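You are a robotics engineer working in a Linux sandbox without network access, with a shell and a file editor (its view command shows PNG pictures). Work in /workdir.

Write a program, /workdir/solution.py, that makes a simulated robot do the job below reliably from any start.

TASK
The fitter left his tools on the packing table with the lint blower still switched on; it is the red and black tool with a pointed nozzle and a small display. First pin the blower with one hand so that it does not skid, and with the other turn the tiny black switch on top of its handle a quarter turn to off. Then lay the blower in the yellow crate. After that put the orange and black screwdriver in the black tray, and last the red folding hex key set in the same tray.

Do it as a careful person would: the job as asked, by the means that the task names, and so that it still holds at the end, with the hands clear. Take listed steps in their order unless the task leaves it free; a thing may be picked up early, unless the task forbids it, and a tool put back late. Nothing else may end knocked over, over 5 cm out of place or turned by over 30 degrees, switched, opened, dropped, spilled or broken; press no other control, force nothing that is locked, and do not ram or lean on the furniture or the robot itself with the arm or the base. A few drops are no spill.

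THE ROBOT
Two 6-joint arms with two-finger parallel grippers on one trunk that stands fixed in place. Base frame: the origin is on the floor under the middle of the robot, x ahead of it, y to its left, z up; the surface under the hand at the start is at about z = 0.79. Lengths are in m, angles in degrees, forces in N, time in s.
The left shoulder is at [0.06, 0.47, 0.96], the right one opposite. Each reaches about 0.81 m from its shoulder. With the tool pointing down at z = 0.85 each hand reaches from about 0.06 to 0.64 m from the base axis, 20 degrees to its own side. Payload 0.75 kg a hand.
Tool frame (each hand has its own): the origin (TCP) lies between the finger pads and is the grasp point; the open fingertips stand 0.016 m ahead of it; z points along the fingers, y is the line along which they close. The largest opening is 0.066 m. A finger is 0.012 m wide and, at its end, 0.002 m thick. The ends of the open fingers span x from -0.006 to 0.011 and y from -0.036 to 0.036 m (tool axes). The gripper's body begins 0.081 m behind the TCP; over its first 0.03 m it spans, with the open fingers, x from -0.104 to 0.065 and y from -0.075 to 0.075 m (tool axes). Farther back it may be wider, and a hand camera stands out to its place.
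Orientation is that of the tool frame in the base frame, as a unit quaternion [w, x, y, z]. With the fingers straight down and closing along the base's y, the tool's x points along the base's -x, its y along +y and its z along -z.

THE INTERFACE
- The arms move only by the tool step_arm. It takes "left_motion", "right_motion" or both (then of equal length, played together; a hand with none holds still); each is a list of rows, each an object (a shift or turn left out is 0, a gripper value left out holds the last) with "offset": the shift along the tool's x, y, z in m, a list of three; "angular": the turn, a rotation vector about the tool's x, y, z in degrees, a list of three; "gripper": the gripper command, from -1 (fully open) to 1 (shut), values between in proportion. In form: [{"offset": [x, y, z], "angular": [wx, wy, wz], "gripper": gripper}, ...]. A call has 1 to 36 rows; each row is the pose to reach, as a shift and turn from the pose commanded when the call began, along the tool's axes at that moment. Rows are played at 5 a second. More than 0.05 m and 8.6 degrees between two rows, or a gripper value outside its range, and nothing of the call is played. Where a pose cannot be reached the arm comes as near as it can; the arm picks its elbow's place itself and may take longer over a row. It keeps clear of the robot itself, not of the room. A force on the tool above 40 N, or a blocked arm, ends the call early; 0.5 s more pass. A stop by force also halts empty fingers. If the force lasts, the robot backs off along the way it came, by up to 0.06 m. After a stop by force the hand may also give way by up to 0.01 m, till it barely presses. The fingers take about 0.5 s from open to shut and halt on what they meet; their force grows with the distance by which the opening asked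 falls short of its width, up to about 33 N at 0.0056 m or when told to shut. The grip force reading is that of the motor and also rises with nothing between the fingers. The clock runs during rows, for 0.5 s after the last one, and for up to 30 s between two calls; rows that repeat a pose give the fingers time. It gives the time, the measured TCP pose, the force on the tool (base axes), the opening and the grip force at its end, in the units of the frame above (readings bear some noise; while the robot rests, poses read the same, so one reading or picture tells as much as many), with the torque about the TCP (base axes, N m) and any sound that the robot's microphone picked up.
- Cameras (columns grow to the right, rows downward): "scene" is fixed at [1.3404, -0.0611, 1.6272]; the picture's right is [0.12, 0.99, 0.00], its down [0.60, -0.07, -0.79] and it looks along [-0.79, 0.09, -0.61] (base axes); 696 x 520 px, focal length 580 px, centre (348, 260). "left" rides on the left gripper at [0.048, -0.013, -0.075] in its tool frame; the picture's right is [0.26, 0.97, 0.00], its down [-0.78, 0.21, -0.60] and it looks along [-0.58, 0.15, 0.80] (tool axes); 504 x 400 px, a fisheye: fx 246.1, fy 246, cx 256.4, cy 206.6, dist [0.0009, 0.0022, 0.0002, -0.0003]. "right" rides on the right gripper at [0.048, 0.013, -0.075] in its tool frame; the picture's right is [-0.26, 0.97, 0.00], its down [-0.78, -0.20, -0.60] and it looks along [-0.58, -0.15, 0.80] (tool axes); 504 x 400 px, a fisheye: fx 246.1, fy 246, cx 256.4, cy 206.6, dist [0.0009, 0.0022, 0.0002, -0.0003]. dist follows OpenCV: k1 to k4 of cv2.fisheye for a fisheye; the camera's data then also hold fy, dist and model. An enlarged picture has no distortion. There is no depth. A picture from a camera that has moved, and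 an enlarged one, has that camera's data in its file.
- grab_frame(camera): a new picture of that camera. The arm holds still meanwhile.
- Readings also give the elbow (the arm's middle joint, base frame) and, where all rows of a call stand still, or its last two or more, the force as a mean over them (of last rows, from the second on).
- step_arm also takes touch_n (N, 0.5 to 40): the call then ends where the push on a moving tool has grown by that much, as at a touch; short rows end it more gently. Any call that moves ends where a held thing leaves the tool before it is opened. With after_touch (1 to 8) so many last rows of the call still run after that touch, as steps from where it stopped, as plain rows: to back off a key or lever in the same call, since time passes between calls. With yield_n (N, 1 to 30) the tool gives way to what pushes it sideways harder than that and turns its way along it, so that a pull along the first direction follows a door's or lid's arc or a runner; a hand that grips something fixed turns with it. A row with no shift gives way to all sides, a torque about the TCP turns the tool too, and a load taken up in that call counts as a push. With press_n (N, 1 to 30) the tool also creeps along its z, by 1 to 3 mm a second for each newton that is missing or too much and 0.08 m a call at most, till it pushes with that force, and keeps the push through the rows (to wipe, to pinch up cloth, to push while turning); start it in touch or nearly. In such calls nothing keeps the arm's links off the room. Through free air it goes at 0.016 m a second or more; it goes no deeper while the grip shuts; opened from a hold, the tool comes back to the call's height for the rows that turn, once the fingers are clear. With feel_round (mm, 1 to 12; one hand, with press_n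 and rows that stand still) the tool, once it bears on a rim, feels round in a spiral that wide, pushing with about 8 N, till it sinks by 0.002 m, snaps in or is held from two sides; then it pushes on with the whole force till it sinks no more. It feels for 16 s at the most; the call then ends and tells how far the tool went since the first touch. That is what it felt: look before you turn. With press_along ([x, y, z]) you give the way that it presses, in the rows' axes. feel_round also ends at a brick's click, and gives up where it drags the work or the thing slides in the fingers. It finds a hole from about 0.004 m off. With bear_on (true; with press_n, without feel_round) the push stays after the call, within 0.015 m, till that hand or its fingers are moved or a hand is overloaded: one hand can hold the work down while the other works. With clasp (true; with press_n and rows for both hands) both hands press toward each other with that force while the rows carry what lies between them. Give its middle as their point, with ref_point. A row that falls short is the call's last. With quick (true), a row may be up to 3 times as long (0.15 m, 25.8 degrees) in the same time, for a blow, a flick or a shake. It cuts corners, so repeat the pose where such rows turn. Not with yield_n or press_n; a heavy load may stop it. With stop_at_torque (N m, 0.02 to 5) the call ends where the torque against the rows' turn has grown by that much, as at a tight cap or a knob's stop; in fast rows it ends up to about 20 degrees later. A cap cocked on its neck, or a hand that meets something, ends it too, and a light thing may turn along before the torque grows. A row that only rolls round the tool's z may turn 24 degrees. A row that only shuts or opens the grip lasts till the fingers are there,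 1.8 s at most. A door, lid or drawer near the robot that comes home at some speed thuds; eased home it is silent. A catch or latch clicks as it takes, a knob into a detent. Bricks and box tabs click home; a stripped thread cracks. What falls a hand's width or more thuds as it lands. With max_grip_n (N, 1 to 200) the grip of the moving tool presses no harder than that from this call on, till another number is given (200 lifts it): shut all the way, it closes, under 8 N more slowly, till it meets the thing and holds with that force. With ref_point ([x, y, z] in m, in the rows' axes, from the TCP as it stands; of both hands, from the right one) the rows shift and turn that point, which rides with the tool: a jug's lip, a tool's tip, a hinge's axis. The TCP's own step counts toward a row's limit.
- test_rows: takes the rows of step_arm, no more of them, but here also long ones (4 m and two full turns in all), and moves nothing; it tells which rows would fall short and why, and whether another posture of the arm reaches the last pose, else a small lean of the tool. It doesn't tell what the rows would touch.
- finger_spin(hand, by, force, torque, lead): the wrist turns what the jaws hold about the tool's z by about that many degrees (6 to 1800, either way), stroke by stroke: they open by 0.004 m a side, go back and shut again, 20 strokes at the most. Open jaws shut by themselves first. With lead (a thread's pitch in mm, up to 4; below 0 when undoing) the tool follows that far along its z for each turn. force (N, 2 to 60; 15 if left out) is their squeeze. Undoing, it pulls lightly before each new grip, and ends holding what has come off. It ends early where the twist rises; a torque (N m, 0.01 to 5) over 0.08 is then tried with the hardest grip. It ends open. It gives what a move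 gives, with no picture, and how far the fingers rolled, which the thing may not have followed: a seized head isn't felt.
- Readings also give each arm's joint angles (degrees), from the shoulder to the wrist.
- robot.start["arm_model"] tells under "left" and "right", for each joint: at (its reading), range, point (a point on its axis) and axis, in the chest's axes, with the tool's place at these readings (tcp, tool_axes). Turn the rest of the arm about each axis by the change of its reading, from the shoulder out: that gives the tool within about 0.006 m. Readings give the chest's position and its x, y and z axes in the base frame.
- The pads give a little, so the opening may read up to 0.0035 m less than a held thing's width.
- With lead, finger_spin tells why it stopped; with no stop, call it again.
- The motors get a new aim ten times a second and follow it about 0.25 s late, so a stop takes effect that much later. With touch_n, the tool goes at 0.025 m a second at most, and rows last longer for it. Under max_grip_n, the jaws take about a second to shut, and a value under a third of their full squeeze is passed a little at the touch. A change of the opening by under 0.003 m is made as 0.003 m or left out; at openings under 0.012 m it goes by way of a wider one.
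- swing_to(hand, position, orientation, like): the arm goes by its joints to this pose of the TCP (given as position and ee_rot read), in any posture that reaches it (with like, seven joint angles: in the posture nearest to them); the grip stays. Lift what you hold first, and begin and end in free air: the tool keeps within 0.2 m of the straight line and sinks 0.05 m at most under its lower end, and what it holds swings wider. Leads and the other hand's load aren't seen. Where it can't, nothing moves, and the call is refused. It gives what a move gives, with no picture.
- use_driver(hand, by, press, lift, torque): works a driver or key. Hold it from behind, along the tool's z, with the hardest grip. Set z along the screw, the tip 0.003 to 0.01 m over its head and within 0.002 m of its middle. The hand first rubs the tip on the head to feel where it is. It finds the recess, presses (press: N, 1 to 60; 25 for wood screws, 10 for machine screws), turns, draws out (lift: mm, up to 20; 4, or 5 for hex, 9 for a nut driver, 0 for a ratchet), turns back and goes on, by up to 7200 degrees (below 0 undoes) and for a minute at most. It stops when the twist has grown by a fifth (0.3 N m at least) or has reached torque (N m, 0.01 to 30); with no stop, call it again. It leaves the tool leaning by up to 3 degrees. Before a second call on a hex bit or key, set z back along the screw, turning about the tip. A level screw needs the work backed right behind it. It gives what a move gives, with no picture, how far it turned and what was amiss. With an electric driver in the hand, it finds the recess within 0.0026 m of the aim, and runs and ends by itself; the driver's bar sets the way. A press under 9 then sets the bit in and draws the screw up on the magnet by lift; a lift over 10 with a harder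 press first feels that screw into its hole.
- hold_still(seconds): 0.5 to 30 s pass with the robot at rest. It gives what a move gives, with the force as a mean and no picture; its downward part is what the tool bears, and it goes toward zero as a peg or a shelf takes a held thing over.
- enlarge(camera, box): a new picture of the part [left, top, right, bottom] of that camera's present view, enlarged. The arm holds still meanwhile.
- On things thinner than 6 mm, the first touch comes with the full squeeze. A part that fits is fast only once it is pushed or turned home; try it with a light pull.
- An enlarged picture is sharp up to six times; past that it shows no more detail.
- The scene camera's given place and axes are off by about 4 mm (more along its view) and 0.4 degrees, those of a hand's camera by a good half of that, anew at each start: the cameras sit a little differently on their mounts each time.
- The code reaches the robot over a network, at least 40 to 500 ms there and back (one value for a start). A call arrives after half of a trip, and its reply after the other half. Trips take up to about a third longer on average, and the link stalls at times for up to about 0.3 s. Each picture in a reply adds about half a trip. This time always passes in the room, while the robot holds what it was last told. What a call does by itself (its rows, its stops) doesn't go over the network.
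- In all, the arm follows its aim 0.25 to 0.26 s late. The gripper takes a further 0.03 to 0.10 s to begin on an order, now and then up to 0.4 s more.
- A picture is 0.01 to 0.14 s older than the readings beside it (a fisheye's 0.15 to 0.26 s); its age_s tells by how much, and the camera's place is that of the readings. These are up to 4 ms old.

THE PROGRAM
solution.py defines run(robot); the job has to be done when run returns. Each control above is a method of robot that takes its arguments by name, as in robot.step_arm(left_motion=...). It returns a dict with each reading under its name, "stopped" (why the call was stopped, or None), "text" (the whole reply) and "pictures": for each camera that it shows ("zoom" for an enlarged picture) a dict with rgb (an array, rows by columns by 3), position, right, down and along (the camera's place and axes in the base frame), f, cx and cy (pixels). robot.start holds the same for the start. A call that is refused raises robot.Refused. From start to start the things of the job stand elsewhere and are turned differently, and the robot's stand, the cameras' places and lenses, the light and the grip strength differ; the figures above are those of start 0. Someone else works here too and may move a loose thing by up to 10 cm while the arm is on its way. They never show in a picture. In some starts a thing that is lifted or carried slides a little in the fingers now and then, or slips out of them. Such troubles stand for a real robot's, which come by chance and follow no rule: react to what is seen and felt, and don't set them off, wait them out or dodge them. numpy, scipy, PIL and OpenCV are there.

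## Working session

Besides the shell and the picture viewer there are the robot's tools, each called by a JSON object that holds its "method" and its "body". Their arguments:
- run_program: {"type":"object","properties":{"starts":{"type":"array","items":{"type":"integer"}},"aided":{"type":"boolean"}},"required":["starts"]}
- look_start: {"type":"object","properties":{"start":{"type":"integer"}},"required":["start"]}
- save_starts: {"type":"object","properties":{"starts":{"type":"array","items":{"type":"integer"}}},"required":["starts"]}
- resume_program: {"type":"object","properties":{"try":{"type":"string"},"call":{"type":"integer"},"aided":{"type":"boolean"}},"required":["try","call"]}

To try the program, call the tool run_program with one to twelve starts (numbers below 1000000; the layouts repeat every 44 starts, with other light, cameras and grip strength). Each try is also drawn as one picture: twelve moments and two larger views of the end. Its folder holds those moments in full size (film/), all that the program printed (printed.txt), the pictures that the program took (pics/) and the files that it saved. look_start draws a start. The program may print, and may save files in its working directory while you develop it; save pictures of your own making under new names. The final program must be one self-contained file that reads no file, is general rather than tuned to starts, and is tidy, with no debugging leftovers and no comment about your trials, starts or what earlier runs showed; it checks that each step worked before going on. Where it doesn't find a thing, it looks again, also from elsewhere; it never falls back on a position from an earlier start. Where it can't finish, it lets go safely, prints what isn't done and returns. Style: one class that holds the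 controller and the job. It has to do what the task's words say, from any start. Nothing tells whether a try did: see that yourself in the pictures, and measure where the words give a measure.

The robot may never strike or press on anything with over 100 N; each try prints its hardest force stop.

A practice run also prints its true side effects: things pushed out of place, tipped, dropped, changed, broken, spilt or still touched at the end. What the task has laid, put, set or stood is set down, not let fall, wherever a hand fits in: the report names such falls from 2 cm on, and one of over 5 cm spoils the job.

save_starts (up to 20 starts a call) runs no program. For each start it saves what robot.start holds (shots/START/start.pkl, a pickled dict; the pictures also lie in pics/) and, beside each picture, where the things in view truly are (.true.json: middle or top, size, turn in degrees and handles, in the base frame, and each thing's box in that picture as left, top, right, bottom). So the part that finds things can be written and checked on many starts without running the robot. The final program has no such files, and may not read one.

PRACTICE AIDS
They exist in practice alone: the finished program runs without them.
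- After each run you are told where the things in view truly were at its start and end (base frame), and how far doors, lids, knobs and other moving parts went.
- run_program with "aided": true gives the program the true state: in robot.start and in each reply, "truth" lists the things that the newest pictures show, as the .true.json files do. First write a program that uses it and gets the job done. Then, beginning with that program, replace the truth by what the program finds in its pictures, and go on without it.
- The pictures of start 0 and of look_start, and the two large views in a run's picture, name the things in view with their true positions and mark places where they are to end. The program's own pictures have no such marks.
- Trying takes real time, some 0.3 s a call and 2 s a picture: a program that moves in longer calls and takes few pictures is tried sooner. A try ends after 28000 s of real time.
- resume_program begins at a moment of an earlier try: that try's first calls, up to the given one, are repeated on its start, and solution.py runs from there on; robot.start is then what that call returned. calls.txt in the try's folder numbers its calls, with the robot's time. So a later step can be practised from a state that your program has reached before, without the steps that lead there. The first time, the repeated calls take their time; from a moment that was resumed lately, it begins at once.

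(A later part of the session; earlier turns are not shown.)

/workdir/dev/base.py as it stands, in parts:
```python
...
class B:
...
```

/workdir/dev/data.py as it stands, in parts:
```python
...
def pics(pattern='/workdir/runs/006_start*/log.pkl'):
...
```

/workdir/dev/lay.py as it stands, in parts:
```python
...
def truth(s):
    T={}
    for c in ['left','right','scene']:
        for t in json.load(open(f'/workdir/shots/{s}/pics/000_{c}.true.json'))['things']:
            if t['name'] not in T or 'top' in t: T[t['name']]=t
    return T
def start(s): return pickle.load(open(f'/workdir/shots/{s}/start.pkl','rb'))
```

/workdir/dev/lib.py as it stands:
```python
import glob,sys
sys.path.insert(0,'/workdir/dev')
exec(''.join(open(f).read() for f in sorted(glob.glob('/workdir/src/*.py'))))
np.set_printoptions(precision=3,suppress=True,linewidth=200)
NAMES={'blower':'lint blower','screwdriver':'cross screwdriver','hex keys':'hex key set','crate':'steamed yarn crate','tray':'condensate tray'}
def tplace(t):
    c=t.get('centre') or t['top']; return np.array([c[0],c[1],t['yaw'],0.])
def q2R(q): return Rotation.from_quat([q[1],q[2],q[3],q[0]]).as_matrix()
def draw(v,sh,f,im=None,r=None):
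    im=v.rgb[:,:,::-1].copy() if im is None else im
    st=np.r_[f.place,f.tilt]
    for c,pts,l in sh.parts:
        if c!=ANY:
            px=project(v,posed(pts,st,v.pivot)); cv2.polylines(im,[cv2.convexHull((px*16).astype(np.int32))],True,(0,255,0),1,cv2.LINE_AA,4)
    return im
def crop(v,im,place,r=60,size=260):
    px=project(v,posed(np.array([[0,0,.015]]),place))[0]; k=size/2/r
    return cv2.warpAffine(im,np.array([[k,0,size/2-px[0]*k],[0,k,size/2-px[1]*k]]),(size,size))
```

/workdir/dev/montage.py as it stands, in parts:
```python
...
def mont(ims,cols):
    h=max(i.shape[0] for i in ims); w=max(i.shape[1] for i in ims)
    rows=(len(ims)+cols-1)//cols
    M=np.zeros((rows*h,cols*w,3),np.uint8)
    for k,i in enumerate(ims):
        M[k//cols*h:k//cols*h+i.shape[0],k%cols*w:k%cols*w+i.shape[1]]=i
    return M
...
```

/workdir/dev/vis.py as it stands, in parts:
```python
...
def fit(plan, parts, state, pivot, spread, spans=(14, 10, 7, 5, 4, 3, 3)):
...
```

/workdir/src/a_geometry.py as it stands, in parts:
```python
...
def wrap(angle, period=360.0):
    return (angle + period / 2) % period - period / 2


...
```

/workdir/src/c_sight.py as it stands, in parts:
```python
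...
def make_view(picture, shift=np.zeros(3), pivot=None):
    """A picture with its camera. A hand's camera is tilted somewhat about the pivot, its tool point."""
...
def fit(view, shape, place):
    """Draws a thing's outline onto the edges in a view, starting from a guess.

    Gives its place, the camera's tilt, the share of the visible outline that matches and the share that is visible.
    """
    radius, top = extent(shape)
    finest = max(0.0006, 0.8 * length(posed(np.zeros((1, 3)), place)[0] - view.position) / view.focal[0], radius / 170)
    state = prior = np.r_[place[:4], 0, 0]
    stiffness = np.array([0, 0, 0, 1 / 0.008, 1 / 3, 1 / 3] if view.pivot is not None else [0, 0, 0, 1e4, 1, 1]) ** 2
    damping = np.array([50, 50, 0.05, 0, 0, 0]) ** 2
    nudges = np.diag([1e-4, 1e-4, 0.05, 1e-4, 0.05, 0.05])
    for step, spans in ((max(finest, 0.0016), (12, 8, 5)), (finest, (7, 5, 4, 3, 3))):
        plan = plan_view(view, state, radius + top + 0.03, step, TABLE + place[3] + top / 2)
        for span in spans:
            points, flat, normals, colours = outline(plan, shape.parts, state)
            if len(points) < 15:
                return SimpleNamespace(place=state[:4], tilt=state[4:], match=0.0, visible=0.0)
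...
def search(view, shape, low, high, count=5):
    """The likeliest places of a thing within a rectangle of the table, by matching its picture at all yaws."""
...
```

View /workdir/dev/m.png

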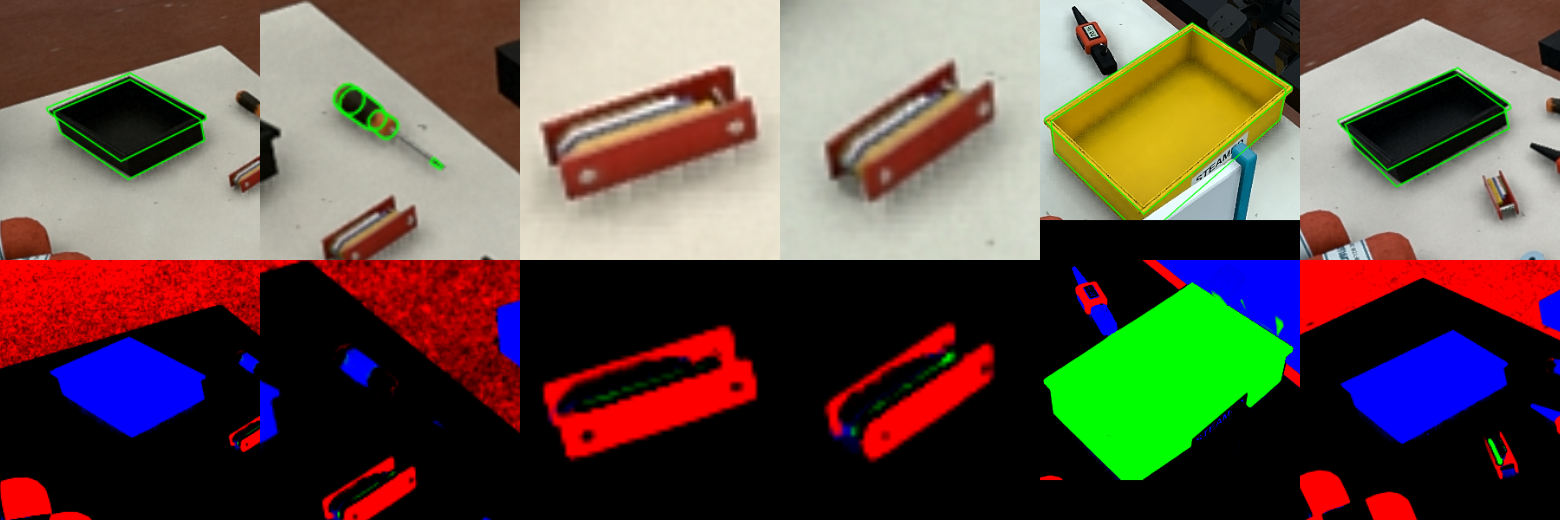

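```bash
cd /workdir/dev; python - <<'EOF'
from lib import *; from lay import *
import collections
c=collections.Counter()
for s in range(60):
    d=start(s); T=truth(s)
    for k,p in d['pictures'].items(): c[k,tuple(p.keys()),p.get('model'),p['rgb'].shape]+=1
print(c)
for s in [0,4,6,15,1,2,3,5]:
    d=start(s); T=truth(s); p=d['pictures']['scene']; v=make_view(p); A=v.axes
    o=[]
    for n,sh in SHAPES.items():
        tp=tplace(T[NAMES[n]]); f=max([fit(v,sh,q) for q in search(v,sh,tp[:2]-.07,tp[:2]+.07,2)],key=lambda f:f.match)
        o.append('%s %d,%d,%.1f %.2f'%(n[:3],*(f.place-tp)[:2]*1000,wrap(f.place[2]-tp[2],180),f.match))
    print(s,p['position'],round(p['f']),p['cx'],p['cy'],np.abs(A@A.T-np.eye(3)).max().round(4),' | '.join(o))
EOF
```

```text
Counter({('scene', ('position', 'right', 'down', 'along', 'f', 'cx', 'cy', 'age_s', 'rgb'), None, (520, 696, 3)): 60, ('right', ('position', 'right', 'down', 'along', 'f', 'cx', 'cy', 'fy', 'dist', 'model', 'age_s', 'rgb'), 'fisheye', (400, 504, 3)): 60, ('left', ('position', 'right', 'down', 'along', 'f', 'cx', 'cy', 'fy', 'dist', 'model', 'age_s', 'rgb'), 'fisheye', (400, 504, 3)): 60})
0 [ 1.34  -0.061  1.627] 580 348.0 260.0 0.0001 cra -6,0,-0.5 0.97 | tra 0,-1,0.4 0.98 | blo -4,-1,0.3 0.78 | scr -2,-3,0.3 0.82 | hex -4,-2,0.2 0.70
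4 [1.003 0.925 1.801] 714 348.0 260.0 0.0001 cra -6,-21,0.4 0.60 | tra -1,-34,0.7 1.00 | blo -4,-24,0.6 0.93 | scr 0,-27,3.5 0.89 | hex -1,-30,0.2 0.83
6 [1.103 0.518 1.646] 576 348.0 260.0 0.0001 cra 3,0,0.3 0.79 | tra 11,20,-3.5 0.56 | blo 8,11,1.2 0.70 | scr 16,17,-3.8 0.92 | hex 5,11,0.0 0.84
15 [0.947 0.746 1.642] 636 348.0 260.0 0.0001 cra 4,16,-0.5 0.96 | tra 2,42,-1.7 0.62 | blo 5,22,0.4 0.65 | scr 10,38,-3.0 0.78 | hex 4,26,-0.4 0.34
1 [ 0.688 -0.91   1.662] 424 348.0 260.0 0.0001 cra 10,-28,-0.3 0.84 | tra 9,-10,0.0 0.96 | blo 9,-15,-0.4 0.78 | scr 12,-8,-1.6 0.75 | hex 8,-9,0.3 0.77
2 [1.017 0.577 1.724] 580 348.0 260.0 0.0001 cra -7,10,-0.5 0.68 | tra -6,5,-0.7 1.00 | blo -5,7,-0.3 0.92 | scr -8,7,0.3 0.91 | hex -5,5,0.8 1.00
3 [0.998 0.71  2.125] 714 348.0 260.0 0.0001 cra 11,15,-0.5 0.94 | tra 8,30,-1.0 0.73 | blo 10,19,0.3 0.80 | scr 10,25,-0.6 0.71 | hex 7,19,-0.4 0.79
5 [1.367 0.31  1.697] 608 348.0 260.0 0.0001 cra 7,0,0.4 0.94 | tra 14,10,0.5 0.78 | blo 8,3,-0.1 0.78 | scr 12,4,0.8 0.69 | hex 7,4,-0.2 0.99
```

```bash
cd /workdir/dev; sed -i 's|else \[0, 0, 0, 1e4, 1, 1\]) \*\* 2|else [0, 0, 0, 1 / 0.03, 1, 1]) ** 2|' ../src/c_sight.py; python - <<'EOF'
from lib import *; from lay import *
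for s in [0,4,6,15,1,2,3,5]:
    d=start(s); T=truth(s); p=d['pictures']['scene']; v=make_view(p); A=v.axes
    o=[]
    for n,sh in SHAPES.items():
        tp=tplace(T[NAMES[n]]); f=max([fit(v,sh,q) for q in search(v,sh,tp[:2]-.07,tp[:2]+.07,2)],key=lambda f:f.match)
        o.append('%s %d,%d,%d,%.1f %.2f'%(n[:3],*(f.place-tp)[[0,1,3]]*1000,wrap(f.place[2]-tp[2],180),f.match))
    print(s,' | '.join(o))
EOF
```

```text
0 cra 1,-4,5,-0.3 0.98 | tra -8,-4,-7,0.4 1.00 | blo -13,0,-8,0.2 0.76 | scr -15,-4,-11,1.8 0.83 | hex 2,-1,7,0.3 0.70
4 cra 2,-10,12,0.4 0.82 | tra 3,-21,8,0.6 1.00 | blo 4,-10,14,0.6 0.93 | scr 0,-27,0,3.4 0.89 | hex 2,-20,8,0.5 0.81
6 cra -3,-1,-9,0.7 0.98 | tra -10,-18,-30,0.1 1.00 | blo -9,-9,-22,1.1 0.77 | scr 4,4,-12,-3.6 0.94 | hex 6,13,1,-0.2 0.83
15 cra 2,13,-4,-0.3 1.00 | tra -9,-15,-30,0.2 1.00 | blo -6,2,-18,0.3 0.65 | scr 3,21,-10,-3.1 0.78 | hex 1,18,-6,-0.5 0.34
1 cra 8,-8,-9,-0.3 0.97 | tra 7,-5,-11,0.3 0.99 | blo 7,-6,-8,-0.3 0.78 | scr 11,-7,-4,-1.7 0.75 | hex 8,-13,5,0.3 0.74
2 cra 3,14,13,-0.5 0.93 | tra -5,7,1,-0.7 0.99 | blo 0,13,8,-0.1 0.89 | scr -1,15,7,0.5 0.92 | hex 1,15,12,0.3 1.00
3 cra 8,13,-6,-0.5 0.95 | tra -1,-3,-32,-0.8 1.00 | blo 3,8,-17,0.1 0.86 | scr 5,16,-10,-0.6 0.73 | hex 7,20,1,-0.4 0.76
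5 cra 1,1,-6,0.2 0.99 | tra -5,-5,-19,-0.3 0.97 | blo -3,0,-11,0.0 0.77 | scr -2,-3,-14,1.0 0.71 | hex 11,6,5,-0.2 0.97
```

```bash
cd /workdir/dev; cat > s5.py <<'EOF'
from lib import *; from data import *; from montage import *
A=[];B=[];seen=set()
for s,tag,k,p,T,last in pics():
    if s==0: print(tag,k,last['left_position'])
    if 'switch' in tag and 'scene' not in tag:
        (B if k=='zoom' else A).append(cv2.resize((255*(p['rgb'][:,:,::-1]/255.)**.7).astype(np.uint8),(380,380) if k=='zoom' else (380,302)))
print(len(A),len(B))
cv2.imwrite('m.png',np.vstack([mont(A[1::max(1,len(A)//4)][:4],4),mont(B[::max(1,len(B)//4)][:4],4)]))
EOF
python s5.py
```

```text
scene scene [0.1514, 0.2376, 1.0791]
scene lint blower zoom [0.1514, 0.2376, 1.0791]
scene cross screwdriver zoom [0.1514, 0.2376, 1.0791]
scene hex key set zoom [0.1514, 0.2376, 1.0791]
scene condensate tray zoom [0.1514, 0.2376, 1.0791]
scene steamed yarn crate zoom [0.1514, 0.2376, 1.0791]
left lint blower left [0.353, 0.1293, 0.9518]
left lint blower zoom [0.353, 0.1293, 0.9518]
left lint blower left [0.3538, 0.1288, 0.897]
left lint blower zoom [0.3538, 0.1288, 0.897]
left lint blower left [0.4111, 0.0716, 0.9225]
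left lint blower zoom [0.4111, 0.0716, 0.9225]
left lint blower left [0.4123, 0.0707, 0.8683]
left lint blower zoom [0.4123, 0.0707, 0.8683]
right lint blower right [0.1491, 0.2397, 1.0002]
right lint blower zoom [0.1491, 0.2397, 1.0002]
right lint blower right [0.1491, 0.2397, 1.0002]
right lint blower zoom [0.1491, 0.2397, 1.0002]
right cross screwdriver right [0.1491, 0.2397, 1.0002]
right cross screwdriver zoom [0.1491, 0.2397, 1.0002]
right cross screwdriver right [0.1491, 0.2397, 1.0002]
right cross screwdriver zoom [0.1491, 0.2397, 1.0002]
0 0Traceback (most recent call last):
  File "/workdir/dev/s5.py", line 8, in <module>
    cv2.imwrite('m.png',np.vstack([mont(A[1::max(1,len(A)//4)][:4],4),mont(B[::max(1,len(B)//4)][:4],4)]))
                                   ~~~~^^^^^^^^^^^^^^^^^^^^^^^^^^^^^^
  File "/workdir/dev/montage.py", line 3, in mont
    h=max(i.shape[0] for i in ims); w=max(i.shape[1] for i in ims)
ValueError: max() iterable argument is empty
```

View /workdir/dev/m.png

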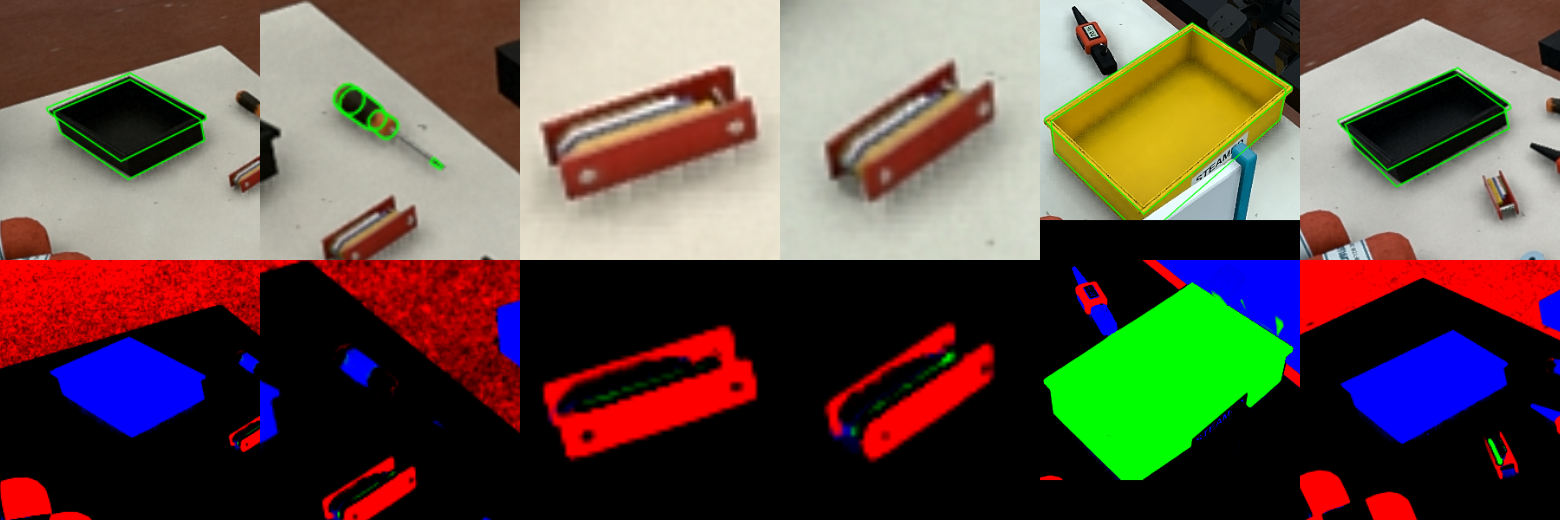

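```bash
cd /workdir/dev; cat > s5.py <<'EOF'
from lib import *; from data import *; from montage import *
A=[];B=[]
for s,tag,k,p,T,last in pics():
    if tag=='left lint blower':
        sw=np.array(T['lint blower switch']['centre']); P=np.array(last['left_position'])
        if np.hypot(*(P-sw)[:2])<.02 and P[2]<.92:
            (B if k=='zoom' else A).append(cv2.resize((255*(p['rgb'][:,:,::-1]/255.)**.7).astype(np.uint8),(300,300) if k=='zoom' else (300,238)))
print(len(A),len(B))
cv2.imwrite('m.png',np.vstack([mont(A[:5],5),mont(B[:5],5)]))
EOF
python s5.py
```

```text
10 10
```

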